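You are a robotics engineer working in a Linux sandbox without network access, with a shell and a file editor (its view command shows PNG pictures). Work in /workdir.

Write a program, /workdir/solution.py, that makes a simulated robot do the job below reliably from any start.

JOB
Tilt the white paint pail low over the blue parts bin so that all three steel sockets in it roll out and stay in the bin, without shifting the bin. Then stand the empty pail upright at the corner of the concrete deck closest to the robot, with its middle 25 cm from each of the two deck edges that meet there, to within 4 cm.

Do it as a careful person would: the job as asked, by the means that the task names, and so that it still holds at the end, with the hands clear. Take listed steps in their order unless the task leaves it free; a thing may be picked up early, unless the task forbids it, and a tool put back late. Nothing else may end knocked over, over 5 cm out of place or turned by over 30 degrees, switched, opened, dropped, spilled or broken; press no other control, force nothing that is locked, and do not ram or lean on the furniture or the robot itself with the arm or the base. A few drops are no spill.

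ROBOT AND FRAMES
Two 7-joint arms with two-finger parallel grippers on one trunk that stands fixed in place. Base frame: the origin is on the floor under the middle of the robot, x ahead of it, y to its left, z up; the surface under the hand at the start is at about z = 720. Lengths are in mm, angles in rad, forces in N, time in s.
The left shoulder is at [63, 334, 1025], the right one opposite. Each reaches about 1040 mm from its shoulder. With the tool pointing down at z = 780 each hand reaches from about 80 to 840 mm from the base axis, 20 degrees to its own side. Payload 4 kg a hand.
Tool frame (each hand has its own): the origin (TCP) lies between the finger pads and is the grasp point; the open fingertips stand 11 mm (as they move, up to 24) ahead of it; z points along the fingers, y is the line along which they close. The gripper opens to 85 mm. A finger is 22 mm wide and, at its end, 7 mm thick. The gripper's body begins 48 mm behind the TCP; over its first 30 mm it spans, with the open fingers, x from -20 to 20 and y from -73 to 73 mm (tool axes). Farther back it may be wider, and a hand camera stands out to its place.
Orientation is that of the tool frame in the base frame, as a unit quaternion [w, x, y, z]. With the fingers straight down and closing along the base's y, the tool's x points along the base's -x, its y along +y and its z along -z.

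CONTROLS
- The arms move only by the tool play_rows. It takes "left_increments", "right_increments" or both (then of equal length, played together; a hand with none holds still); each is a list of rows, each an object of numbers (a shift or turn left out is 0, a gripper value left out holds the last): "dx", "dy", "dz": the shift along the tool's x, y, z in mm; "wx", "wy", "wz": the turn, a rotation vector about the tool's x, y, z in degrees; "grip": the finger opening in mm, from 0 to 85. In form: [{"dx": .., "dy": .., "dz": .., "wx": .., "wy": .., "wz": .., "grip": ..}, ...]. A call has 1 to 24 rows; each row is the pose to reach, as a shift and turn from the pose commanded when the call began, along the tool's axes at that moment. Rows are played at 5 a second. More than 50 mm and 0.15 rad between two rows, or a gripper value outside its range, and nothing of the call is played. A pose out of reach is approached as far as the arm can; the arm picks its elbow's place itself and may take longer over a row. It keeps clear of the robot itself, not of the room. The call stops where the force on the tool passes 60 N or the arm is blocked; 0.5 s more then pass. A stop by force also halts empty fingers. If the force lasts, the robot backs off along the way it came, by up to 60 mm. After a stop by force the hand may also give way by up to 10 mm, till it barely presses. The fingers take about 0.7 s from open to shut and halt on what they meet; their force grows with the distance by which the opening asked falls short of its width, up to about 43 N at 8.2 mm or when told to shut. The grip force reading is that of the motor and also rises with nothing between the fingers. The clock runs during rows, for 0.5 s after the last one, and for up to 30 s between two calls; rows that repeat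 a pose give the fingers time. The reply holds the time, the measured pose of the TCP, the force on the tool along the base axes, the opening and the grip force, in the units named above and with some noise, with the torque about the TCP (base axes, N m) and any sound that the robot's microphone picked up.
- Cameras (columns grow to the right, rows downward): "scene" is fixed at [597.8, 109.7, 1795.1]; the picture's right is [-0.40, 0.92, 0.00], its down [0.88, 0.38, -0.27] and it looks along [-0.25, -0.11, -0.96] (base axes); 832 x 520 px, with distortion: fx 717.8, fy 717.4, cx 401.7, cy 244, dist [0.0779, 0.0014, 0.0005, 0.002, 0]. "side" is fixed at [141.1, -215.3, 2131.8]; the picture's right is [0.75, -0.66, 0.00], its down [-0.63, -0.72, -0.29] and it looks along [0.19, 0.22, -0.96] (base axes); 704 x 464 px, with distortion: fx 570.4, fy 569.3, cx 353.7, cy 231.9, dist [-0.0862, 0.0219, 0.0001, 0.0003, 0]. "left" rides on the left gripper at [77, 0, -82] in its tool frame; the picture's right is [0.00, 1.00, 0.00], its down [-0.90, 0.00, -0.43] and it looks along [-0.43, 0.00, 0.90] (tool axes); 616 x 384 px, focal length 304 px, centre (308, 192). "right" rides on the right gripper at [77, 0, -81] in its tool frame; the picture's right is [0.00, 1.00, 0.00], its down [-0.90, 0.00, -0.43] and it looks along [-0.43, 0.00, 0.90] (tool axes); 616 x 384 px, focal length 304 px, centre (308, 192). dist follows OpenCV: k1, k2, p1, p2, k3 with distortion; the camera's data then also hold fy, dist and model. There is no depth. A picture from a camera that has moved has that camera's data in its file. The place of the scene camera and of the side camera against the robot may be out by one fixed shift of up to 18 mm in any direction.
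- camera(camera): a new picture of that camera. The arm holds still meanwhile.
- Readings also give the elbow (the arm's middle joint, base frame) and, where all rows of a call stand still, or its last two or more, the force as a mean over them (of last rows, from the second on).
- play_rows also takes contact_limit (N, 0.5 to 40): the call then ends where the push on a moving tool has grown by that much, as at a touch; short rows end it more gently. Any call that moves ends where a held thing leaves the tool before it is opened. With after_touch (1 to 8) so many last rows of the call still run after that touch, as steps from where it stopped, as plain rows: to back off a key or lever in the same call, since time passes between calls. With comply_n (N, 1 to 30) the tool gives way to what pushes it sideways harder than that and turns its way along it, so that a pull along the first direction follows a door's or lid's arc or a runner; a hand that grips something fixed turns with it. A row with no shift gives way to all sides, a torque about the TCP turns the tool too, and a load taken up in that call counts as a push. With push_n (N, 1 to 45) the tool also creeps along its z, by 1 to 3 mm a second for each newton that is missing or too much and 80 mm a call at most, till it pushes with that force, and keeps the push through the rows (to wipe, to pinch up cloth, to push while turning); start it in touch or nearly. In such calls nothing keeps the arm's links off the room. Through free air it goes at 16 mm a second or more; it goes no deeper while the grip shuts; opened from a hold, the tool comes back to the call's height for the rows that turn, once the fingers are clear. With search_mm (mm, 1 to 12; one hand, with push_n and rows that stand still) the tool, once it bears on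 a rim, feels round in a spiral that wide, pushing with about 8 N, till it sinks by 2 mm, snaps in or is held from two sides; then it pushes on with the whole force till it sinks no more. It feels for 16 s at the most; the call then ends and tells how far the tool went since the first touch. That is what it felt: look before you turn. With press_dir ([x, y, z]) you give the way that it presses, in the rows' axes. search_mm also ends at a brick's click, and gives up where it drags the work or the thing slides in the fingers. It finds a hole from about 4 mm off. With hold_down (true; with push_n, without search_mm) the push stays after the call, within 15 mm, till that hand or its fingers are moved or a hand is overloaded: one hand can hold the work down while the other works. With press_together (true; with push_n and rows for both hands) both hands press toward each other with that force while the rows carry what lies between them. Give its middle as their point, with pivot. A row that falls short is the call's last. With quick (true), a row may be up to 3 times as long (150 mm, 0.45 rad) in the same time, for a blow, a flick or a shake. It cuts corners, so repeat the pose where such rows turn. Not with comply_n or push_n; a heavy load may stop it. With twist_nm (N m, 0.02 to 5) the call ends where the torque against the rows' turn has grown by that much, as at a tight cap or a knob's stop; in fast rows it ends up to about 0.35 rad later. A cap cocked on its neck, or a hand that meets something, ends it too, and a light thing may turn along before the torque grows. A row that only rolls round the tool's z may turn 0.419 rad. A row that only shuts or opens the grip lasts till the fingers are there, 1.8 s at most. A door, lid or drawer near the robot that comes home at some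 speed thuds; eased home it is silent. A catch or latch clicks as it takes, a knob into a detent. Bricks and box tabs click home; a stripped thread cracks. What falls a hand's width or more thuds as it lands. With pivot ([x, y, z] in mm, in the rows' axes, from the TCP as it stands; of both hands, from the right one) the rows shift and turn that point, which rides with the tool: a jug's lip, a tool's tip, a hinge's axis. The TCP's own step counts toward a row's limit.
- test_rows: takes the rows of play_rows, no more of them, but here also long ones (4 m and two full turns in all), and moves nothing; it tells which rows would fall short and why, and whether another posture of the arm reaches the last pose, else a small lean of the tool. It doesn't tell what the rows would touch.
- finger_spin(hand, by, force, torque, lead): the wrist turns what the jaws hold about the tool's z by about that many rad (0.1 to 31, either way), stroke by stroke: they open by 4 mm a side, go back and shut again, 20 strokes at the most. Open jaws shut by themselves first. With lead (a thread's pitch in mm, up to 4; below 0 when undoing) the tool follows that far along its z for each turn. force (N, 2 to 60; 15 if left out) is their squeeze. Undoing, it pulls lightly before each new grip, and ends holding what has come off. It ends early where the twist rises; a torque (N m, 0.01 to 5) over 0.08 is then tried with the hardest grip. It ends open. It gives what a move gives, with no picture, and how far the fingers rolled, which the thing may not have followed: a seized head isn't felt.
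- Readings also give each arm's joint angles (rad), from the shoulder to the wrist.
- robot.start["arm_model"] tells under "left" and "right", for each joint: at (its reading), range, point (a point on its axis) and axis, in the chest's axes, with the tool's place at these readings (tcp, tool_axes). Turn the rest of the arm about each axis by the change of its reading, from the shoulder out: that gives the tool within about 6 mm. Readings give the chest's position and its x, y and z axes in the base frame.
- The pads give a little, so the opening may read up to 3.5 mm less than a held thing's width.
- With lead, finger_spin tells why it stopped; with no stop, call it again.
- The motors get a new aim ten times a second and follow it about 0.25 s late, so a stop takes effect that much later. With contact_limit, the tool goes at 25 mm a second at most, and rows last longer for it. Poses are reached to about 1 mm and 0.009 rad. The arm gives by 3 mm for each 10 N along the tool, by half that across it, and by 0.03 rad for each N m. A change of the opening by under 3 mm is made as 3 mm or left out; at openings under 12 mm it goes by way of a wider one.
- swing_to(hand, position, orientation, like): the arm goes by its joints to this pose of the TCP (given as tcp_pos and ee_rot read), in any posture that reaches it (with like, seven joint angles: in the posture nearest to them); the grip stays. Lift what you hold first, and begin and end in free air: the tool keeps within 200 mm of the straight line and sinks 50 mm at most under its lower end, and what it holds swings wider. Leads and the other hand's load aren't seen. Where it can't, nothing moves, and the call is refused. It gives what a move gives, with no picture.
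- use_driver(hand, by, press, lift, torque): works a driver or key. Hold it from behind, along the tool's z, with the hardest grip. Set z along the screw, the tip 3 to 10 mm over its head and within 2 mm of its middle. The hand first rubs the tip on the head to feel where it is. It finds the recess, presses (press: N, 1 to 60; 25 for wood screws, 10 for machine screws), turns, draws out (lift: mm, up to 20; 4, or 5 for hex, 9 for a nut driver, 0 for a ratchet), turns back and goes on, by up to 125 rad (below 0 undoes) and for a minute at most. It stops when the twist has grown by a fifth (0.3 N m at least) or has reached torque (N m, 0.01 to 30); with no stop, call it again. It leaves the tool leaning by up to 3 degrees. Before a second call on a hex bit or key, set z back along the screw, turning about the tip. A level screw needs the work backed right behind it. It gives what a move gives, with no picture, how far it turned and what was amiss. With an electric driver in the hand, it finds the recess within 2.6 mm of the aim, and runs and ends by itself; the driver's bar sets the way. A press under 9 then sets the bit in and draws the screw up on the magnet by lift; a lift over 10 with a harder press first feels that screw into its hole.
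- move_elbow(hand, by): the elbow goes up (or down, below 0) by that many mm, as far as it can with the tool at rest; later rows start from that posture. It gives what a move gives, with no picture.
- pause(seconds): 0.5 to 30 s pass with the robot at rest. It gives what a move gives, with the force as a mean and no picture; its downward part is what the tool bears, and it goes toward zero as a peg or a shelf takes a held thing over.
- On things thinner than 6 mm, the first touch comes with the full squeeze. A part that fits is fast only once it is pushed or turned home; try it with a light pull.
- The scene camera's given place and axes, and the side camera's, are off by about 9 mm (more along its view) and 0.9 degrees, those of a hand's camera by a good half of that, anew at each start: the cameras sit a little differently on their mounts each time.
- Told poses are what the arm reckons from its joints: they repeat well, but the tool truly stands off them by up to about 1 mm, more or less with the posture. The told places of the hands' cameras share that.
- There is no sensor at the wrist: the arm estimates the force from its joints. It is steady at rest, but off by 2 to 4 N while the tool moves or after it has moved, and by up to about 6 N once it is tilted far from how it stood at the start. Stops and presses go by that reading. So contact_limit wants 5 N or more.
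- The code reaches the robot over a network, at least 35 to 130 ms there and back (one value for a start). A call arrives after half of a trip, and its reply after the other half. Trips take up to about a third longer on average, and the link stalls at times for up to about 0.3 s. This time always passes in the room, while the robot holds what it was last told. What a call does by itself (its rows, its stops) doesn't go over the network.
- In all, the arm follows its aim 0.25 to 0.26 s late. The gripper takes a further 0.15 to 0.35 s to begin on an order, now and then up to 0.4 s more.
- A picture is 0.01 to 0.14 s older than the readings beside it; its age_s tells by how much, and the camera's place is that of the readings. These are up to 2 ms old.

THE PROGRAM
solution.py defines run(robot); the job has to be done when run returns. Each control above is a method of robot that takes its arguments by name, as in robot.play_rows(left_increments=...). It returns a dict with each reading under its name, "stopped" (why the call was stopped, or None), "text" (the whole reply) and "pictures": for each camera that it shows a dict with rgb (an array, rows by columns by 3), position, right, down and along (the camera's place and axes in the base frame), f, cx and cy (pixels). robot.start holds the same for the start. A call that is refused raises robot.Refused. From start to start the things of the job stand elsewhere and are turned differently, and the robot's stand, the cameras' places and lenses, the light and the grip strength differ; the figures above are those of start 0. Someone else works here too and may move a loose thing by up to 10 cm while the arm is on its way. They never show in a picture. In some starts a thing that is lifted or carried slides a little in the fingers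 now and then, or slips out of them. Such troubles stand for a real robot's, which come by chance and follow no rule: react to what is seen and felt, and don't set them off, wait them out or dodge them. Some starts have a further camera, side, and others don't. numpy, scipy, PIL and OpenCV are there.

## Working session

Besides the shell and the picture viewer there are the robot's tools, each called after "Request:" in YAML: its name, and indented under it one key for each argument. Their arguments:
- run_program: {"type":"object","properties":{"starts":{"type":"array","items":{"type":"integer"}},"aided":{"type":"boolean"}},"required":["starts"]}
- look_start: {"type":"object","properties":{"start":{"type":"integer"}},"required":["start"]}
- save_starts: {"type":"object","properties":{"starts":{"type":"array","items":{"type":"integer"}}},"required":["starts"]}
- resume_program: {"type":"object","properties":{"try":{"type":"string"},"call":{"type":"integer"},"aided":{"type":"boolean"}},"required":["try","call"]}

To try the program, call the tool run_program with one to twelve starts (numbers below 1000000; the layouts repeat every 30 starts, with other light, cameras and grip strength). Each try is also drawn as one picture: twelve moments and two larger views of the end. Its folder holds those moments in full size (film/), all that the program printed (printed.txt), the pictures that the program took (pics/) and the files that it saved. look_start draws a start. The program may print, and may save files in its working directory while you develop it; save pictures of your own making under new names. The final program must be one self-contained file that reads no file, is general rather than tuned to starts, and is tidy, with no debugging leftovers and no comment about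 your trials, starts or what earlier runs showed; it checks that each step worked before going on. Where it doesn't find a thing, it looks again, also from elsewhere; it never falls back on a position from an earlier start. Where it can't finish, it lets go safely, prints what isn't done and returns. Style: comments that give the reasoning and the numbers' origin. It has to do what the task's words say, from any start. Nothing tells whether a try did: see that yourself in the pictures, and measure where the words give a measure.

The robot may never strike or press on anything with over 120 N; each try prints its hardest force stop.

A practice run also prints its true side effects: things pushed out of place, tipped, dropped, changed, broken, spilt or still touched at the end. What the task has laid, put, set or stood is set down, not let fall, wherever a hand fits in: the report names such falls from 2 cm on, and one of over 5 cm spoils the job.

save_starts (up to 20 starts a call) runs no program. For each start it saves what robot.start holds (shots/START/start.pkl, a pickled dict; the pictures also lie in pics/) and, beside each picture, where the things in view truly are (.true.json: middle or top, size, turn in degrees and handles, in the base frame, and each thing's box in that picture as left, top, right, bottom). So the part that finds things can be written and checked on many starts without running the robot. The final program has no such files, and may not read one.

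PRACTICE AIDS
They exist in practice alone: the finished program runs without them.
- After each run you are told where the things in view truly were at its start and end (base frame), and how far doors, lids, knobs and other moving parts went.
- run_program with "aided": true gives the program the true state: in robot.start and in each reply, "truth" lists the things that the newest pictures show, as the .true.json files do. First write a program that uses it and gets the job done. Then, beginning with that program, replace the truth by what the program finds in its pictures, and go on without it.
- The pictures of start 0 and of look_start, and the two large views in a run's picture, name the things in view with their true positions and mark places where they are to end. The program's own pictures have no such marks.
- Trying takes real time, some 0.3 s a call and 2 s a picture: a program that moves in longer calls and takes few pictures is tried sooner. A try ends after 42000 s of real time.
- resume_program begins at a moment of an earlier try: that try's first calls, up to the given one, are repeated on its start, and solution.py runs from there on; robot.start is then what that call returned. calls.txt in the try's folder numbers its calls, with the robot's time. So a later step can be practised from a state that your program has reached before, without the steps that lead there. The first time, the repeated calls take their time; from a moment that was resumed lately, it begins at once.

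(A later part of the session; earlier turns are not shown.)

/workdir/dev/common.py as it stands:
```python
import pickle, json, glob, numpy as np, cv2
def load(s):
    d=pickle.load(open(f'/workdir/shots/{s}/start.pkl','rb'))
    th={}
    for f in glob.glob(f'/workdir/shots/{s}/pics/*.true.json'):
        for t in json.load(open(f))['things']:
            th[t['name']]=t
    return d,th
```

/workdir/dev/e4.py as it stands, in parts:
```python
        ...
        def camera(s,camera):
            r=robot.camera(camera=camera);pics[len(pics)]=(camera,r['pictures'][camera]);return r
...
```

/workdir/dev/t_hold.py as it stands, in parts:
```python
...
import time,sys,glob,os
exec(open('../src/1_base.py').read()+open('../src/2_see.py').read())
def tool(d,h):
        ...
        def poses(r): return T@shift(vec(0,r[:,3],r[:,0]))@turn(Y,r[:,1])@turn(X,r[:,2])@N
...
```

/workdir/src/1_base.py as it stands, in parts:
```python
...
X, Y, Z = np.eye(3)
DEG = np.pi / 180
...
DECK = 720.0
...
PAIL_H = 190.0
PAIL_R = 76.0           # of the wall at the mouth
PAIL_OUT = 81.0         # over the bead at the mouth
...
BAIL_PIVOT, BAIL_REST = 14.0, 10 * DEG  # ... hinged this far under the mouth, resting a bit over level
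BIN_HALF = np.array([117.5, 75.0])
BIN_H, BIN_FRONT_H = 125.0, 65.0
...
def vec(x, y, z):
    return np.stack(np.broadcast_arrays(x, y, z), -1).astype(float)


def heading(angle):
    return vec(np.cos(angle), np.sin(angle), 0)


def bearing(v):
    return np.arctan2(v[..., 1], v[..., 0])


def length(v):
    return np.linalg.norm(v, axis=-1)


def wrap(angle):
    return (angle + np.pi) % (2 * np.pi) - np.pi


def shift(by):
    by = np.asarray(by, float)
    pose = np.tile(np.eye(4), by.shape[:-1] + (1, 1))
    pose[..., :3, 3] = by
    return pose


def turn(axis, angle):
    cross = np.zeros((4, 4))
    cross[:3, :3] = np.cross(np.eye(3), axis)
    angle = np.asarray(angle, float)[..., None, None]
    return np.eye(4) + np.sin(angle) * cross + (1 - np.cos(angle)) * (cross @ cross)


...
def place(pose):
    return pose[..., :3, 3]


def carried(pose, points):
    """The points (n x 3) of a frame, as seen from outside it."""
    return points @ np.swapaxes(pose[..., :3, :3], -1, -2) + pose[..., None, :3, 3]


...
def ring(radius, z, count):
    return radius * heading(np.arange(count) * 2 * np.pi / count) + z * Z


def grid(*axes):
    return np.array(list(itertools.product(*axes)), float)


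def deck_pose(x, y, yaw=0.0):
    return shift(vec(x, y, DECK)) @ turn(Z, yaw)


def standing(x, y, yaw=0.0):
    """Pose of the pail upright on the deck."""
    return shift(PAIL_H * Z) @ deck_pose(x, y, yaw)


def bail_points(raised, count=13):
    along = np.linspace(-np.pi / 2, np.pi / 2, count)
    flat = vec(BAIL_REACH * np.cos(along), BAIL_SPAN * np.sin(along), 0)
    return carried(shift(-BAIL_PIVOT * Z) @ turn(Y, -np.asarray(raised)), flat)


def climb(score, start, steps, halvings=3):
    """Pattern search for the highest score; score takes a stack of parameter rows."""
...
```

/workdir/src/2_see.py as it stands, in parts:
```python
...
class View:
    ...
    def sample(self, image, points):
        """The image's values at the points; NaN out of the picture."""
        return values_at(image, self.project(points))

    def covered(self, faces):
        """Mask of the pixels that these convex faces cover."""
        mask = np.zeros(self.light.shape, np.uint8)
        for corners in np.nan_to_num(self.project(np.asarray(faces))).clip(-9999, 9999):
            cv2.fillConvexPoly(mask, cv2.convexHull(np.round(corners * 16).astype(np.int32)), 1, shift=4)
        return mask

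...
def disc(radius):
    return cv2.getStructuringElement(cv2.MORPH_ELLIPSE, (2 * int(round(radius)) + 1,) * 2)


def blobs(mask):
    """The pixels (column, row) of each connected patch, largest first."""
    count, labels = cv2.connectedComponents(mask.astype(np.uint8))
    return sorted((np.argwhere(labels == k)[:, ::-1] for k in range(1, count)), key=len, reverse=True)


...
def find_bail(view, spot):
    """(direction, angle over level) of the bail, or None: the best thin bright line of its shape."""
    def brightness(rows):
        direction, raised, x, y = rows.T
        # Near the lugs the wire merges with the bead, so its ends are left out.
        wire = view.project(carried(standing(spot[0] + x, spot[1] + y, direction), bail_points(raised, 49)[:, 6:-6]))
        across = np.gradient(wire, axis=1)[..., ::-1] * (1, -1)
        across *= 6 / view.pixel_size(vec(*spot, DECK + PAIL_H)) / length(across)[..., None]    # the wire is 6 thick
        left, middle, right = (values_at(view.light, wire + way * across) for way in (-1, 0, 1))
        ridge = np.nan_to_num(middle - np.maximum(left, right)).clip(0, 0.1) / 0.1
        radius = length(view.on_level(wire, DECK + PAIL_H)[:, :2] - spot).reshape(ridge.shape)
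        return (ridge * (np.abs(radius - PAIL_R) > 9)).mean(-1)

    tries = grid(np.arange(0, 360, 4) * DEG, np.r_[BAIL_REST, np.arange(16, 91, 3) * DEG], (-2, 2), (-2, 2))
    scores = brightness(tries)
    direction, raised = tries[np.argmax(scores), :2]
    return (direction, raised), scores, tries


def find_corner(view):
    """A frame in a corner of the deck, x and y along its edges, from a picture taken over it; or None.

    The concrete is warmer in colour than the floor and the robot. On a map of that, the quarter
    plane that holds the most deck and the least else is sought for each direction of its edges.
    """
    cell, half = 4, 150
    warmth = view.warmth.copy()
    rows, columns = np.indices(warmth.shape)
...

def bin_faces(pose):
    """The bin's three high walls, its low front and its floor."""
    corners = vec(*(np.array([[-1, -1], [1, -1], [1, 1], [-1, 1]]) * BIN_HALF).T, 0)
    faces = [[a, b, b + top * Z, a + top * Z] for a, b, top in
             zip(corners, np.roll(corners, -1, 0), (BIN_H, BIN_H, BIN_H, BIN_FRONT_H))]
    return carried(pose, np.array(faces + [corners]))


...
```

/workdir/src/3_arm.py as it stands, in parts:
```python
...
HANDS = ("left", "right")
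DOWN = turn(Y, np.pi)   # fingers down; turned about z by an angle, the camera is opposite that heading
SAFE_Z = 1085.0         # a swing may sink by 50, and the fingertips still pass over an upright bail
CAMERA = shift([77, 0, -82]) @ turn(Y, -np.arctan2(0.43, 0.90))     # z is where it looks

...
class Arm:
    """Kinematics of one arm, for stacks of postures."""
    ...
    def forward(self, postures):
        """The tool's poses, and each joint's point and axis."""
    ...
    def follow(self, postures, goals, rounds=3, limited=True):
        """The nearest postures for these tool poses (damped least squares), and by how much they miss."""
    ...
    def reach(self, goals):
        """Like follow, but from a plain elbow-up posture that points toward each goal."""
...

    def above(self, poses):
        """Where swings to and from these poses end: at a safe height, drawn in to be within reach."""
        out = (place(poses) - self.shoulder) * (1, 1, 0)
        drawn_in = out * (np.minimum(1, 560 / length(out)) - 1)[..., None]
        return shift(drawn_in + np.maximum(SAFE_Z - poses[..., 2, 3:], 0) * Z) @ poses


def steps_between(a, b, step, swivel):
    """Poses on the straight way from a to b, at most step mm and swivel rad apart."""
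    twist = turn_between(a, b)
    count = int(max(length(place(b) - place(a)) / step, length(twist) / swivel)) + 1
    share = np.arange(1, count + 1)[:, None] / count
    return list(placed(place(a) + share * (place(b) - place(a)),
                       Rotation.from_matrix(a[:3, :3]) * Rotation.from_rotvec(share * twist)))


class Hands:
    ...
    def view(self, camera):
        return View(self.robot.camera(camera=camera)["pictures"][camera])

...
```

View /workdir/dev/m.png

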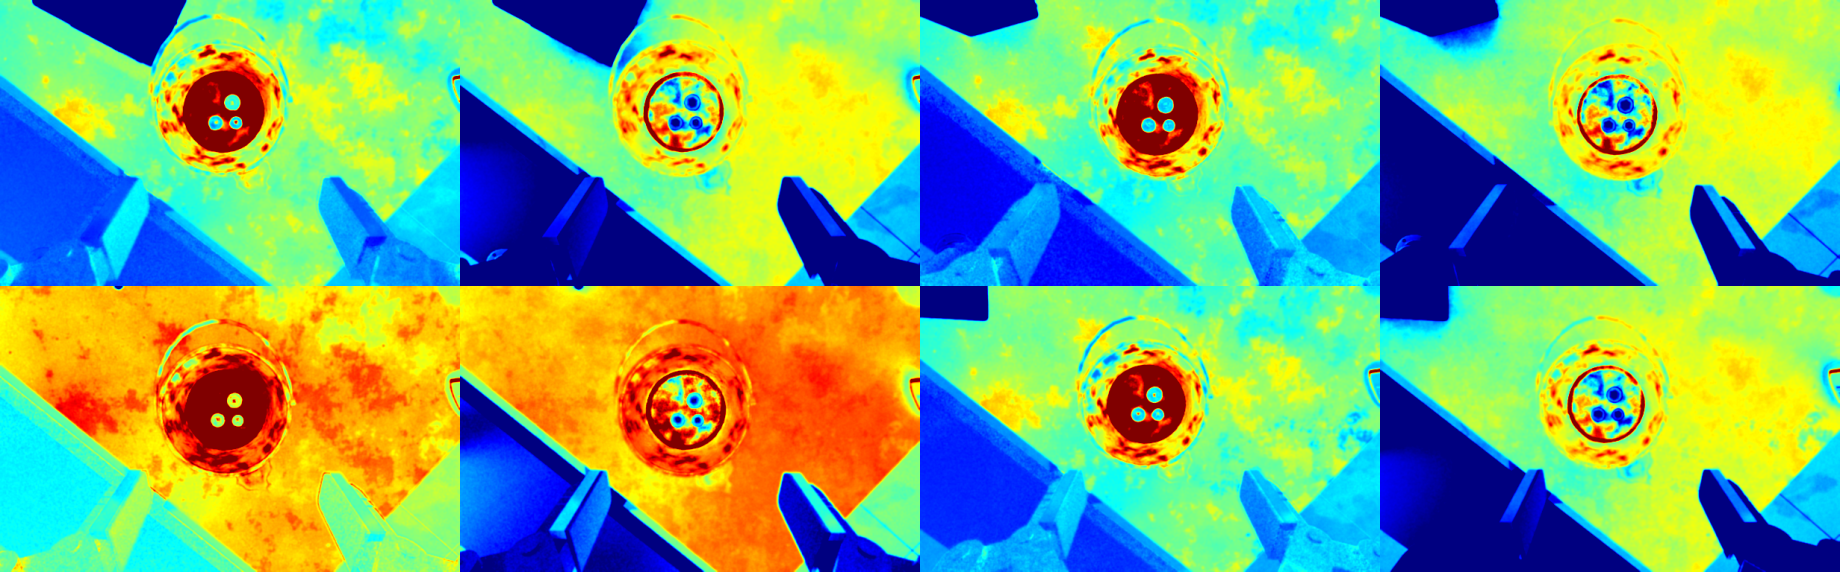

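```bash
cd /workdir && python3 - <<'E'
s=open('src/2_see.py').read()
a=s.index('def find_corner');b=s.index('def bin_faces')
s=s[:a]+'''def sockets_in_pail(view, spot):
    """Whether anything steel-grey lies on the pail's dark brown floor."""
    cells = grid(np.arange(-70, 71), np.arange(-70, 71), [20 - PAIL_H]).reshape(141, 141, 3)
    floor = length(cells[..., :2]) < 68
    warmth, light = (view.sample(image, carried(standing(*spot), cells)) for image in (view.warmth, view.light))
    steel = floor & (warmth < np.nanmedian(warmth[floor]) - 0.15) & (light > np.nanmedian(light[floor]) + 0.3)
    return sum(len(blob) for blob in blobs(steel) if len(blob) > 40)


def find_corner(view):
    """A frame in a corner of the deck, x and y along its edges, from a hand over the deck; or None.

    The concrete is warmer and lighter than the floor and the robot. Its stains are the warmer the
    darker they are, so a mix of both is even all over it. On a map of that, the quarter plane that
    holds the most deck and the least else is sought for each direction of its edges.
    """
    tone = view.warmth + view.light / 4
    rows, columns = np.indices(tone.shape)
    down, aside = rows - view.centre[1], np.abs(columns - view.centre[0])
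    tone[(aside > 85) & (down > 25) & (down > aside - 150)] = np.nan    # the open fingers
    is_deck = np.tanh((tone - np.nanpercentile(tone, 75) + 0.11) / 0.04)    # the floor is 0.2 under the deck
    cell = 4
    cells = vec(*(np.indices((300, 300)) - 150) * cell, 0)
    fits = []
    for yaw in np.arange(0, 360, 2) * DEG:
        frame = deck_pose(*view.eye[:2], yaw)
        chart = np.nan_to_num(view.sample(is_deck, carried(frame, cells)))
        held = chart[::-1, ::-1].cumsum(0).cumsum(1)[::-1, ::-1]
        tip = np.unravel_index(np.argmax(held), held.shape)
        fits.append((held[tip], *place(frame @ shift(cells[tip]))[:2], yaw))

    def edge_lengths(tries, gap=5):
        """For each of the two edges, along how many mm the tone changes across it."""
        along = np.arange(0, 600, cell)
        inner, outer = (view.sample(is_deck, carried(deck_pose(*tries.T), np.r_[vec(along, side, 0), vec(side, along, 0)]))
                        for side in (gap, -gap))
        return np.nan_to_num(inner - outer).reshape(len(tries), 2, -1).sum(-1) * cell / 2

    best, _ = climb(lambda tries: edge_lengths(tries).sum(-1), max(fits)[1:], (4, 4, DEG))
    return deck_pose(*best) if edge_lengths(best[None], 8).min() > 120 else None


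def bare_deck(view, spot):
    """Mask of what has the concrete's colour, but for the pail at this spot."""
    pail = view.covered(carried(standing(*spot), np.r_[ring(140, 0, 16), ring(110, -PAIL_H, 16)])[None])
    bare = (view.warmth > np.percentile(view.warmth, 75) - 0.15) & (pail == 0)
    return cv2.erode(bare.astype(np.uint8), disc(2))


'''+s[b:]
s=s.replace("    return (direction, raised), scores, tries\n","    # From above, the first 30 degrees all look alike.\n    return (direction, raised if raised > 30 * DEG else BAIL_REST) if scores.max() > 0.45 else None\n")
open('src/2_see.py','w').write(s)

s=open('src/3_arm.py').read()
a=s.index('    def above');b=s.index('def steps_between')
s=s[:a]+'''    def above(self, poses):
        """Where swings to and from these poses end: at a safe height, drawn in to be within reach."""
        wrist = place(poses @ shift(-WRIST * Z))
        rise = np.maximum(SAFE_Z - np.minimum(poses[..., 2, 3], wrist[..., 2]), 0)
        out = (wrist - self.shoulder) * (1, 1, 0)
        farthest = np.sqrt(ARM_REACH ** 2 - (wrist[..., 2] + rise - self.shoulder[2]) ** 2)
        return shift(out * np.minimum(farthest / length(out) - 1, 0)[..., None] + rise[..., None] * Z) @ poses


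'''+s[b:]
s=s.replace("CAMERA = shift","WRIST = 310.0           # behind the TCP\nARM_REACH = 690.0       # from shoulder to wrist, with the elbow well bent\nCAMERA = shift")
open('src/3_arm.py','w').write(s)
E
cat > src/4_plan.py <<'E'


# ---------------------------------------------------------------------------------------- planning

GRIP_DEPTH = 28.0       # of the TCP under the mouth: the pads then lie wholly on the wall
OPENING = 50.0          # leaves 20 to each side of the bead
HOVER = 85.0            # over the grip: the fingertips are 30 over the mouth, the camera sees all of it
CARRY = 30.0            # of the pail's foot over the deck: if it slips out, it stays standing
BERTH = PAIL_OUT + 22   # from the pail's middle to the bin or a deck edge
LIP_HEIGHT = 150.0      # over the deck while pouring, 25 over the bin's walls
START_OF_POUR = 96 * DEG    # steel starts to slide on the tapered wall from 100 degrees on ...
FULL_TILT = 120 * DEG       # ... and is out by 110

# Balls (x, y, z, radius) that cover the fingers, the hand up to the wrist and the camera.
HAND = np.array([[0, -28, 0, 13], [0, 28, 0, 13], [0, -32, -30, 16], [0, 32, -30, 16], [0, -38, -62, 24],
                 [0, 38, -62, 24], [0, 0, -120, 45], [0, 0, -180, 48], [0, 0, -240, 48], [0, 0, -WRIST, 55],
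                 [77, 0, -95, 35], [55, 0, -175, 48]], float)
# The wall narrows by 8 toward the foot.
PAIL = np.concatenate([ring(PAIL_OUT - 8 * down, -PAIL_H * down, 20) for down in np.linspace(0, 1, 7)])


def from_bin(bin_frame, points):
    """Distance of the points from the bin's outline on the deck (below 0 inside), and height over its walls."""
    local = carried(np.linalg.inv(bin_frame), points)
    beyond = np.abs(local[..., :2]) - BIN_HALF
    return length(beyond.clip(0)) + beyond.max(-1).clip(None, 0), local[..., 2] - BIN_H


def from_bin_walls(bin_frame, points):
    aside, over = from_bin(bin_frame, points)
    return np.hypot(aside, over.clip(0))


def from_stand(points):
    """Distance from the deck and from the robot's stand: its plate, pole and the arms' feet."""
    x, y, z = np.moveaxis(points, -1, 0)
    return np.minimum.reduce([z - np.where(x < 190, DECK + 20, DECK), np.hypot(x + 60, y) - 30,
                              np.hypot(x - 60, np.abs(y) - 330) - 60 + (z - 1090).clip(0)])


def grasp(azimuth, side):
    """The tool in the pail's frame: along its axis and astride its wall, the camera to either side."""
    return turn(Z, azimuth) @ shift([PAIL_R, 0, -GRIP_DEPTH]) @ turn(Z, side * np.pi / 2) @ DOWN


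def free_grasps(scene):
    """(azimuth, side) of the grasps that keep clear of the bail and its lugs."""
    choices = grid(np.pi + np.arange(-54, 55, 18) * DEG, (-1, 1))
    balls = carried(grasp(*choices.T), HAND[:, :3])
    gaps = length(balls[:, :, None] - bail_points(scene.bail_raised, 41)).min(-1) - HAND[:, 3]
    return choices[gaps.min(-1) > min(10, gaps.min(-1).max() - 3)]


def route(scene, end):
    """Spots on the least bowed way over the deck from the pail to the end, clear of the bin; or None."""
    share = np.linspace(0, 1, 41)[:, None]
    start, way = scene.spot, end - scene.spot
    aside = heading(bearing(way) + np.pi / 2)[:2]
    for bow in sorted(range(-280, 281, 20), key=abs):
        spots = start + share * way + np.sin(share * np.pi) * bow * aside
        points = vec(*spots.T, DECK)
        room = np.minimum(from_bin(scene.bin, points)[0], carried(np.linalg.inv(scene.corner), points)[:, :2].min(-1))
        # A pail that stands too close may leave, but not come closer.
        if room[-1] >= BERTH and room.min() >= min(BERTH, room[0] - 1):
            return spots[::5]
    return None


def carry_poses(spots, yaw, swivel):
    """The lifted pail along the spots, turning evenly by swivel."""
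    yaws = yaw + np.multiply.outer(swivel, np.linspace(0, 1, spots.shape[-2]))
    return shift(CARRY * Z) @ standing(spots[..., 0], spots[..., 1], yaws)


def pour_poses(stage, lip, direction, lip_azimuth, tilts):
    """The pail at these tilts, from upright over the stage to pouring over the lip's spot.

    The lip moves in as the body swings up and away. It stays high till the body is over the wall,
    and always high enough for the foot to clear the deck.
    """
    first = stage + PAIL_R * heading(direction)[..., :2]
    spots = first[..., None, :] + np.minimum(tilts / (85 * DEG), 1)[:, None] * (lip - first)[..., None, :]
    heights = np.maximum(CARRY + PAIL_H * np.cos(tilts), LIP_HEIGHT + np.interp(tilts, (70 * DEG, START_OF_POUR), (38, 0)))
    return (shift(heights[:, None] * Z) @ deck_pose(spots[..., 0], spots[..., 1], direction[..., None])
            @ turn(Y, tilts) @ shift(-PAIL_R * X) @ turn(Z, -lip_azimuth[..., None]))


def rate(arm, scene, paths, grasps):
    """How well the arm can take the pail along each path (-inf: not at all), and its first posture."""
    first = standing(*scene.spot, scene.yaw) @ grasps
    hover = first @ shift(-HOVER * Z)
    start, miss = arm.reach(arm.above(hover))
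    tools = np.concatenate([hover[:, None], first[:, None], paths @ grasps[:, None]], 1)
    slack, room = arm.slack(start), np.full(len(paths), np.inf)
    alive = np.flatnonzero(miss < 3)
    postures = start[alive]
    for k in range(tools.shape[1]):
        if not len(alive):
            break
        before, tool = postures, tools[alive, k]
        postures, miss = arm.follow(before, tool)
        slack[alive] = np.minimum(slack[alive], arm.slack(postures))
        balls, joints = carried(tool, HAND[:, :3]), arm.forward(postures)[1]
        links = (joints[:, [1, 3, 3]] + joints[:, [3, 3, 5]]) / 2   # upper arm, elbow and forearm, 50 thick
        pail_middle = carried(tool @ np.linalg.inv(grasps[alive]), -PAIL_H / 2 * Z[None])
        room[alive] = np.minimum.reduce([
            room[alive], (from_bin_walls(scene.bin, balls) - HAND[:, 3]).min(-1),
            (from_stand(balls) - HAND[:, 3]).min(-1) - 15, from_bin_walls(scene.bin, links).min(-1) - 80,
            length(links - pail_middle).min(-1) - 190])
        # Where the joints have to leap, the wrist is near straight and the way is unsure.
        keep = (miss < 3) & (slack[alive] > 0.08) & (room[alive] > 15) & (np.abs(postures - before).max(-1) < 0.9)
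        alive, postures = alive[keep], postures[keep]
    ratings = np.full(len(paths), -np.inf)
    ratings[alive] = 2 * np.minimum(slack[alive], 0.4) + np.minimum(room[alive], 45) / 60
    return ratings, start


def best_plans(arms, scene, paths, grasps, merits, count=6):
    """The best of the paths for either hand, best first."""
    plans = []
    for hand, arm in arms.items():
        ratings, postures = rate(arm, scene, paths, grasps)
        ratings += merits
        plans += [Record(rating=ratings[k], index=k, hand=hand, posture=postures[k], grasp=grasps[k], path=paths[k])
                  for k in np.argsort(-ratings)[:count] if np.isfinite(ratings[k])]
    return sorted(plans, key=lambda plan: -plan.rating)[:count]


def plan_pours(arms, scene, full_tilt):
    """Ways to carry the pail to a stage beside the bin and to pour from there."""
    tilts = np.r_[np.arange(12, 100, 12) * DEG, np.linspace(START_OF_POUR, full_tilt, 3)[1:]]
    body = np.r_[PAIL, bail_points(scene.bail_raised)]
    grips = free_grasps(scene)
    options = []
    for across in np.arange(-180, 180, 15) * DEG:      # 0: toward the bin's back wall
        direction = np.array(bearing(scene.bin[:3, 0]) + across)
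        behind = place(scene.bin) - np.arange(400)[:, None] * heading(direction)
        stage = behind[np.argmax(from_bin(scene.bin, behind)[0] > BERTH + 1), :2]
        # The sockets fly on by about 60, so the lip stays short of the middle, but 40 inside the walls.
        lip = place(scene.bin @ shift(-heading(across) * (58, 35, 0)))[:2]
        spots = route(scene, stage)
        if spots is None:
            continue
        for (azimuth, side), skew in itertools.product(grips, (-20 * DEG, 0, 20 * DEG)):
            lip_azimuth = np.array(wrap(azimuth + np.pi + skew))    # about opposite the fingers
            tilting = pour_poses(stage, lip, direction, lip_azimuth, tilts)
            gap = from_bin_walls(scene.bin, carried(tilting, body)).min()
            swivel = wrap(direction - lip_azimuth - scene.yaw)
            for swivel in (swivel, swivel - np.sign(swivel) * 2 * np.pi):
                if gap > 14 and abs(swivel) < 250 * DEG:
                    # Best toward the high back wall, with the bail out of the sockets' way.
                    merit = (0.25 * np.cos(across) + 0.3 * min(abs(lip_azimuth), 0.9) + min(gap, 24) / 40
                             - 0.06 * abs(swivel) - length(np.diff(spots, axis=0)).sum() / 2500)
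                    options.append((np.r_[carry_poses(spots, scene.yaw, swivel), tilting], grasp(azimuth, side),
                                    merit, (stage, lip, direction, lip_azimuth)))
    if not options:
        return []
    paths, grasps, merits, pours = zip(*options)
    plans = best_plans(arms, scene, np.array(paths), np.array(grasps), np.array(merits))
    for plan in plans:
        plan.carry, plan.pour = plan.path[:-len(tilts)], pours[plan.index]
    return plans


def plan_moves(arms, scene, goal):
    """Ways to carry the pail to the goal, or else a part of the way, for the other hand to go on."""
    options = []
    for share in (1, 0.8, 0.6, 0.4, 0.2):
        for aside in (0, -150, 150) if share < 1 else (0,):
            way = goal - scene.spot
            end = scene.spot + share * way + aside * heading(bearing(way) + np.pi / 2)[:2]
            spots = route(scene, end)
            if spots is None or length(goal - end) > 0.9 * length(way):
                continue
            for (azimuth, side), swivel in itertools.product(free_grasps(scene), np.arange(-90, 91, 45) * DEG):
                merit = 3 * (share == 1) - length(goal - end) / 300 - 0.2 * abs(swivel) - 0.1 * abs(azimuth - np.pi)
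                options.append((carry_poses(spots, scene.yaw, swivel), grasp(azimuth, side), merit))
    plans = best_plans(arms, scene, *map(np.array, zip(*options))) if options else []
    for plan in plans:
        plan.carry = plan.path
    return plans
E
cd dev && cat > t_plan.py <<'E'
from common import *
import time,sys
exec(''.join(open(f'../src/{n}.py').read() for n in ('1_base','2_see','3_arm','4_plan')))
for s in range(int(sys.argv[1]),30,2):
    d,t=load(s);arms={h:Arm(d,h) for h in HANDS}
    P=np.array(t['paint pail']['centre'][:2]);B=t['parts bin']
    sc=Record(spot=P,yaw=48.8*DEG,bail_raised=BAIL_REST,bin=deck_pose(*B['centre'][:2],(B['yaw']+90)*DEG),corner=deck_pose(*(P-(230,420))))
    t0=time.time();pl=plan_pours(arms,sc,FULL_TILT);t1=time.time()
    if not pl:print(s,'NONE');continue
    p=pl[0];stage,lip,dr,la=p.pour
    ga=bearing(place(p.grasp));wr=place(p.path[-1]@p.grasp@shift(-WRIST*Z))
    sc.spot=stage;sc.yaw=dr-la;mv=plan_moves(arms,sc,P+(20,-170))
    print(s,p.hand,f'r {p.rating:.2f} across {wrap(dr-bearing(sc.bin[:3,0]))/DEG:.0f} dir {wrap(dr)/DEG:.0f} lipaz {la/DEG:.0f} grip {ga/DEG:.0f} sw {np.sum(wrap(np.diff(bearing(p.carry[:,:3,0]))))/DEG:.0f}','stage',np.round(stage),'bin',B['centre'][:2],'wrist',np.round(wr),f'{t1-t0:.1f}s','then',mv and (mv[0].hand,np.round(place(mv[0].path[-1])[:2]-P-(20,-170))))
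E
OMP_NUM_THREADS=1 python3 t_plan.py 0 > a.txt & OMP_NUM_THREADS=1 python3 t_plan.py 1 > b.txt; wait; sort -n a.txt b.txt
```

```text
0 left r 2.27 across 60 dir 72 lipaz 74 grip -126 sw -51 stage [442. -18.] bin [506.0, 179.0] wrist [557. 454. 857.] 0.7s then ('right', array([0., 0.]))
1 right r 1.87 across 60 dir 168 lipaz 74 grip -126 sw 45 stage [513. 116.] bin [311.0, 159.0] wrist [ 32. 181. 857.] 0.7s then ('right', array([0., 0.]))
2 left r 0.99 across -135 dir -101 lipaz -74 grip 126 sw -76 stage [733. 436.] bin [688.0, 204.0] wrist [622. -60. 857.] 1.0s then ('left', array([ 57., 137.]))
3 left r 2.16 across 60 dir 107 lipaz 56 grip -144 sw 2 stage [517. 166.] bin [456.0, 364.0] wrist [341. 619. 857.] 0.5s then ('right', array([0., 0.]))
4 left r 1.73 across -120 dir 115 lipaz 74 grip -126 sw -8 stage [521. 115.] bin [434.0, 303.0] wrist [284. 539. 857.] 0.6s then ('right', array([0., 0.]))
5 left r 2.23 across -60 dir 146 lipaz 56 grip -144 sw 41 stage [634. 381.] bin [462.0, 497.0] wrist [223. 639. 857.] 0.6s then ('left', array([0., 0.]))
6 left r 1.95 across -30 dir 115 lipaz 54 grip -126 sw 12 stage [461. 137.] bin [358.0, 358.0] wrist [254. 605. 861.] 0.7s then ('right', array([ 0., -0.]))
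7 left r 1.70 across 120 dir 105 lipaz 74 grip -126 sw -18 stage [395. 161.] bin [341.0, 361.0] wrist [254. 625. 857.] 0.5s then ('right', array([0., 0.]))
8 left r 2.12 across 15 dir 99 lipaz 74 grip -126 sw -24 stage [590. 161.] bin [554.0, 388.0] wrist [482. 641. 857.] 0.9s then ('left', array([0., 0.]))
9 left r 2.20 across 75 dir 119 lipaz 74 grip -126 sw -4 stage [554. 263.] bin [464.0, 426.0] wrist [300. 657. 857.] 0.6s then ('left', array([0., 0.]))
10 left r 1.45 across -165 dir 74 lipaz 74 grip -126 sw -49 stage [595. -50.] bin [658.0, 171.0] wrist [700. 431. 857.] 0.9s then ('right', array([0., 0.]))
11 left r 2.05 across -90 dir 126 lipaz 74 grip -126 sw 3 stage [510. 304.] bin [404.0, 450.0] wrist [217. 664. 857.] 0.7s then ('left', array([0., 0.]))
12 left r 1.66 across -150 dir 118 lipaz 74 grip -126 sw -5 stage [531. 222.] bin [416.0, 437.0] wrist [260. 655. 857.] 0.6s then ('left', array([0., 0.]))
13 left r 2.07 across 75 dir 127 lipaz 38 grip -162 sw 40 stage [607. 220.] bin [495.0, 369.0] wrist [300. 575. 857.] 0.6s then ('left', array([ 0., -0.]))
14 left r 2.15 across -60 dir 105 lipaz 56 grip -144 sw 0 stage [433. 126.] bin [379.0, 326.0] wrist [292. 590. 857.] 0.5s then ('right', array([0., 0.]))
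15 left r 1.99 across -105 dir 114 lipaz 74 grip -126 sw -9 stage [475. 213.] bin [399.0, 383.0] wrist [256. 627. 857.] 0.7s then ('right', array([0., 0.]))
16 left r 1.70 across -180 dir 98 lipaz 56 grip -144 sw -7 stage [591. 115.] bin [560.0, 335.0] wrist [498. 589. 857.] 0.9s then ('right', array([ 0., -0.]))
17 left r 1.85 across 120 dir 73 lipaz 20 grip 180 sw 4 stage [505. -76.] bin [566.0, 122.0] wrist [632. 392. 857.] 0.6s then ('right', array([0., 0.]))
18 left r 2.07 across 0 dir 98 lipaz 74 grip -126 sw -25 stage [406. 116.] bin [375.0, 336.0] wrist [313. 590. 857.] 0.6s then ('right', array([0., 0.]))
19 left r 2.23 across -90 dir 92 lipaz -56 grip 144 sw 99 stage [433. -89.] bin [427.0, 91.0] wrist [443. 375. 857.] 0.7s then ('right', array([0., 0.]))
20 left r 2.06 across 105 dir 109 lipaz 54 grip -126 sw 6 stage [452. 135.] bin [391.0, 311.0] wrist [304. 581. 861.] 0.6s then ('right', array([0., 0.]))
21 left r 1.42 across 0 dir 106 lipaz -74 grip 126 sw 131 stage [407.  16.] bin [346.0, 229.0] wrist [299. 486. 857.] 0.6s then ('right', array([ 0., -0.]))
22 left r 1.96 across 105 dir 108 lipaz 74 grip -126 sw -15 stage [593. 260.] bin [536.0, 437.0] wrist [430. 698. 857.] 0.8s then ('left', array([0., 0.]))
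23 left r 1.81 across -75 dir 82 lipaz 56 grip -144 sw -23 stage [627. -32.] bin [653.0, 152.0] wrist [672. 433. 857.] 0.8s then ('right', array([0., 0.]))
24 left r 2.27 across 0 dir 79 lipaz 54 grip -126 sw -24 stage [478. -43.] bin [520.0, 175.0] wrist [570. 432. 861.] 0.8s then ('right', array([0., 0.]))
25 left r 2.00 across 15 dir 86 lipaz 54 grip -126 sw -17 stage [326. -11.] bin [342.0, 218.0] wrist [355. 482. 861.] 0.6s then ('right', array([0., 0.]))
26 left r 2.00 across 120 dir 123 lipaz 74 grip -126 sw 0 stage [673. 303.] bin [560.0, 477.0] wrist [396. 701. 857.] 0.7s then ('left', array([0., 0.]))
27 left r 2.31 across -15 dir 80 lipaz 54 grip -126 sw -23 stage [477. -12.] bin [517.0, 215.0] wrist [568. 474. 861.] 0.9s then ('right', array([0., 0.]))
28 left r 1.74 across -105 dir 122 lipaz 54 grip -126 sw 19 stage [464. 227.] bin [365.0, 385.0] wrist [210. 623. 861.] 0.5s then ('right', array([0., 0.]))
29 NONE
```

```bash
cd /workdir && python3 - <<'E'
s=open('src/4_plan.py').read()
a=s.index('def pour_poses');b=s.index('def rate')
s=s[:a]+'''def pour_poses(pour, tilts):
    """The pail at these tilts, from upright over its stage to pouring into the bin.

    From a stage right behind the bin the lip moves in at once, while the body swings up and away;
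    it stays high till the body is over the wall. From any other the foot first rises over the walls.
    """
    begin, foot = (0, CARRY) if pour.direct else (55 * DEG, np.interp(tilts, (0, 55 * DEG), (CARRY, LIP_HEIGHT)))
    first = pour.stage + PAIL_R * heading(pour.direction)[:2]
    spots = first + np.interp(tilts, (begin, 86 * DEG), (0, 1))[:, None] * (pour.lip - first)
    heights = np.maximum(foot + PAIL_H * np.cos(tilts), LIP_HEIGHT + np.interp(tilts, (70 * DEG, START_OF_POUR), (38, 0)))
    return (shift(heights[:, None] * Z) @ deck_pose(*spots.T, pour.direction) @ turn(Y, tilts)
            @ shift(-PAIL_R * X) @ turn(Z, -pour.lip_azimuth))


'''+s[b:]
a=s.index('def best_plans');b=s.index('def plan_moves')
s=s[:a]+'''def best_plans(arms, scene, options, count=6):
    """The best of the options (each with path, grasp and merit) for either hand, best first."""
    if not options:
        return []
    paths, grasps = np.array([option.path for option in options]), np.array([option.grasp for option in options])
    plans = []
    for hand, arm in arms.items():
        plans += [Record(**vars(option), hand=hand, posture=posture, rating=rating + option.merit)
                  for option, rating, posture in zip(options, *rate(arm, scene, paths, grasps)) if rating > -np.inf]
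    return sorted(plans, key=lambda plan: -plan.rating)[:count]


def pour_options(scene, full_tilt, offsets):
    """Ways to carry the pail to a stage and pour from there; offsets lead round the bin from behind the lip."""
    tilts = np.r_[np.arange(12, 100, 12) * DEG, np.linspace(START_OF_POUR, full_tilt, 3)[1:]]
    body = np.r_[PAIL, bail_points(scene.bail_raised)]
    grips = free_grasps(scene)
    for across, offset in grid(np.arange(-180, 180, 15) * DEG, offsets):    # across 0: toward the back wall
        direction = bearing(scene.bin[:3, 0]) + across
        away = place(scene.bin) - np.arange(400)[:, None] * heading(direction + offset)
        stage = away[np.argmax(from_bin(scene.bin, away)[0] > BERTH + 1), :2]
        # The sockets fly on by about 60, so the lip stays short of the middle, but 40 inside the walls.
        lip = place(scene.bin @ shift(-heading(across) * (58, 35, 0)))[:2]
        spots = route(scene, stage)
        if spots is None:
            continue
        for (azimuth, side), skew in itertools.product(grips[::1 if offset == 0 else 3], np.arange(-40, 41, 20) * DEG):
            # The lip lies about opposite the fingers, so that the hand is high over the bin.
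            pour = Record(stage=stage, lip=lip, direction=direction, direct=offset == 0,
                          lip_azimuth=wrap(azimuth + np.pi + skew))
            tilting = pour_poses(pour, tilts)
            gap = from_bin_walls(scene.bin, carried(tilting, body)).min()
            short_way = wrap(direction - pour.lip_azimuth - scene.yaw)
            for swivel in (short_way, short_way - np.sign(short_way) * 2 * np.pi):
                if gap > 14 and abs(swivel) < 250 * DEG:
                    # Best toward the high back wall, with the bail out of the sockets' way, by a short way.
                    merit = (0.25 * np.cos(across) + 0.3 * min(abs(pour.lip_azimuth), 0.9) + min(gap, 24) / 40
                             - 0.2 * abs(skew) - 0.06 * abs(swivel) - length(np.diff(spots, axis=0)).sum() / 2500
                             - (not pour.direct) * (0.3 + 0.1 * abs(offset)))
                    carry = carry_poses(spots, scene.yaw, swivel)
                    yield Record(carry=carry, path=np.r_[carry, tilting], grasp=grasp(azimuth, side), merit=merit, pour=pour)


def plan_pours(arms, scene, full_tilt):
    """Pours from right behind the bin keep the pail lowest; others are only weighed if those are awkward."""
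    plans = []
    for offsets in ([0], np.array([-135, -90, -45, 45, 90, 135, 180]) * DEG):
        plans += best_plans(arms, scene, list(pour_options(scene, full_tilt, offsets)))
        if plans and plans[0].rating > 1.3:
            break
    return sorted(plans, key=lambda plan: -plan.rating)


'''+s[b:]
s=s.replace('''                options.append((carry_poses(spots, scene.yaw, swivel), grasp(azimuth, side), merit))
    plans = best_plans(arms, scene, *map(np.array, zip(*options))) if options else []
    for plan in plans:
        plan.carry = plan.path
    return plans
''','''                carry = carry_poses(spots, scene.yaw, swivel)
                options.append(Record(carry=carry, path=carry, grasp=grasp(azimuth, side), merit=merit))
    return best_plans(arms, scene, options)
''')
s=s.replace('''    yaws = yaw + np.multiply.outer(swivel, np.linspace(0, 1, spots.shape[-2]))
    return shift(CARRY * Z) @ standing(spots[..., 0], spots[..., 1], yaws)
''','''    return shift(CARRY * Z) @ standing(*spots.T, yaw + np.linspace(0, swivel, len(spots)))
''')
open('src/4_plan.py','w').write(s)
E
cd dev && cat > t_plan.py <<'E'
from common import *
import time,sys
exec(''.join(open(f'../src/{n}.py').read() for n in ('1_base','2_see','3_arm','4_plan')))
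rng=np.random.default_rng(int(sys.argv[1]))
for s in range(int(sys.argv[1]),30,2):
  d,t=load(s);arms={h:Arm(d,h) for h in HANDS}
  P=np.array(t['paint pail']['centre'][:2]);B=t['parts bin'];o=f"{s} {B['centre'][:2]}"
  for k in range(5):
    while 1:
        dp=heading(rng.uniform(0,7))[:2]*100;db=np.zeros(2);dy=0
        if k==0:dp=dp*0
        if k>2:dp,db=db,dp
        if k==2:dy=rng.uniform(-3,3)
        sc=Record(spot=P+dp,yaw=48.8*DEG+dy,bail_raised=BAIL_REST,bin=deck_pose(*(B['centre'][:2]+db),(B['yaw']+90)*DEG),corner=deck_pose(*(P-(230,420))))
        if from_bin(sc.bin,vec(*sc.spot,DECK)[None])[0][0]>88 and sc.bin[0,3]>P[0]-140:break
    t0=time.time();pl=plan_pours(arms,sc,FULL_TILT);t1=time.time()
    if not pl:o+=f' | NONE {np.round(sc.spot)} {np.round(sc.bin[:2,3])}';continue
    p=pl[0];wr=place(p.path[-1]@p.grasp@shift(-WRIST*Z))
    sc.spot=p.pour.stage;sc.yaw=p.pour.direction-p.pour.lip_azimuth;mv=plan_moves(arms,sc,P+(20,-170))
    o+=f" | {p.hand[0]}{p.rating:.1f}{'' if p.pour.direct else '*'}{' %.0fs'%(t1-t0) if t1-t0>3 else ''}{' W'+str(np.round(wr[:2]-P+(430,-80))) if wr[1]-P[1]-80>660 and wr[0]-P[0]+430>520 else ''}{'' if mv else ' NOMOVE'}"
  print(o,flush=True)
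E
OMP_NUM_THREADS=1 python3 t_plan.py 0 > a.txt & OMP_NUM_THREADS=1 python3 t_plan.py 1 > b.txt; wait; sort -n a.txt b.txt
```

```text
0 [506.0, 179.0] | l2.3 | l2.2 | l2.1 | l2.2 | l2.3
1 [311.0, 159.0] | r2.1 | r2.1 | r1.9 | l2.3 | l2.2
2 [688.0, 204.0] | l1.9 | l1.6 | l1.3* 4s | l1.8* 4s | l1.8* 4s
3 [456.0, 364.0] | l2.1 | l2.3 | l2.3 | l2.0 | l2.0
4 [434.0, 303.0] | l1.7 | l1.7 | l1.7 | l1.4 | l1.8
5 [462.0, 497.0] | l2.2 | l2.2 | l1.9 | l2.2 | l2.1
6 [358.0, 358.0] | l2.0 | l1.5 | l1.6 | l2.1 | l2.1
7 [341.0, 361.0] | l1.7 | l1.6 | l1.8 | l2.1 | l1.4
8 [554.0, 388.0] | l2.1 | l2.0 | l2.0 | l1.9 | l2.1
9 [464.0, 426.0] | l2.2 | l2.1 | l2.1 | l2.2 | l2.2
10 [658.0, 171.0] | l1.4 | l1.4 | r1.8* 4s | l1.5* 4s | l1.6
11 [404.0, 450.0] | l2.0 | l2.0 | l2.2 | l1.8 | l1.8
12 [416.0, 437.0] | l1.6 | l1.6 | l1.4 | l1.4 | l1.7
13 [495.0, 369.0] | l2.0 | l2.2 | r0.7* | l2.0 | l2.0
14 [379.0, 326.0] | l2.1 | l1.7 | l2.2 | l2.3 | l2.0
15 [399.0, 383.0] | l1.9 | l2.0 | l2.0 | l2.1 | l2.1
16 [560.0, 335.0] | l1.6 | l1.5 | l1.4 | l1.6 | l1.5
17 [566.0, 122.0] | l1.8 | l2.1 | r1.5* | l1.7 | l1.3
18 [375.0, 336.0] | l2.0 | l1.9 | l1.8 | l2.2 | l2.1
19 [427.0, 91.0] | l2.2 | l2.1 | r2.0 | l2.2 | r2.3
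20 [391.0, 311.0] | l2.1 | l2.1 | l1.8 | l2.1 | l2.1
21 [346.0, 229.0] | l1.4 | l1.4 | l1.5 | r2.1 | l2.3
22 [536.0, 437.0] | l1.9 | l1.9 | l1.9 | l2.0 | l1.7
23 [653.0, 152.0] | l2.1 | l2.1 | l2.0 | l1.9* 4s | l1.9
24 [520.0, 175.0] | l2.3 | l2.3 | l2.1 | l2.0 | l2.3
25 [342.0, 218.0] | l2.0 | l2.0 | l1.7 | l2.0 | l2.3
26 [560.0, 477.0] | l2.0 | l1.6 | l1.9 | l2.1 | l1.7
27 [517.0, 215.0] | l2.3 | l2.4 | l2.4 | l2.3 | l2.2
28 [365.0, 385.0] | l1.7 | l1.5 | l1.3 | l1.9 | l1.9
29 [705.0, 212.0] | l1.4* 4s | l1.5* 4s | NONE [ 528. -151.] [705. 212.] | l1.3* 4s | l1.5
```

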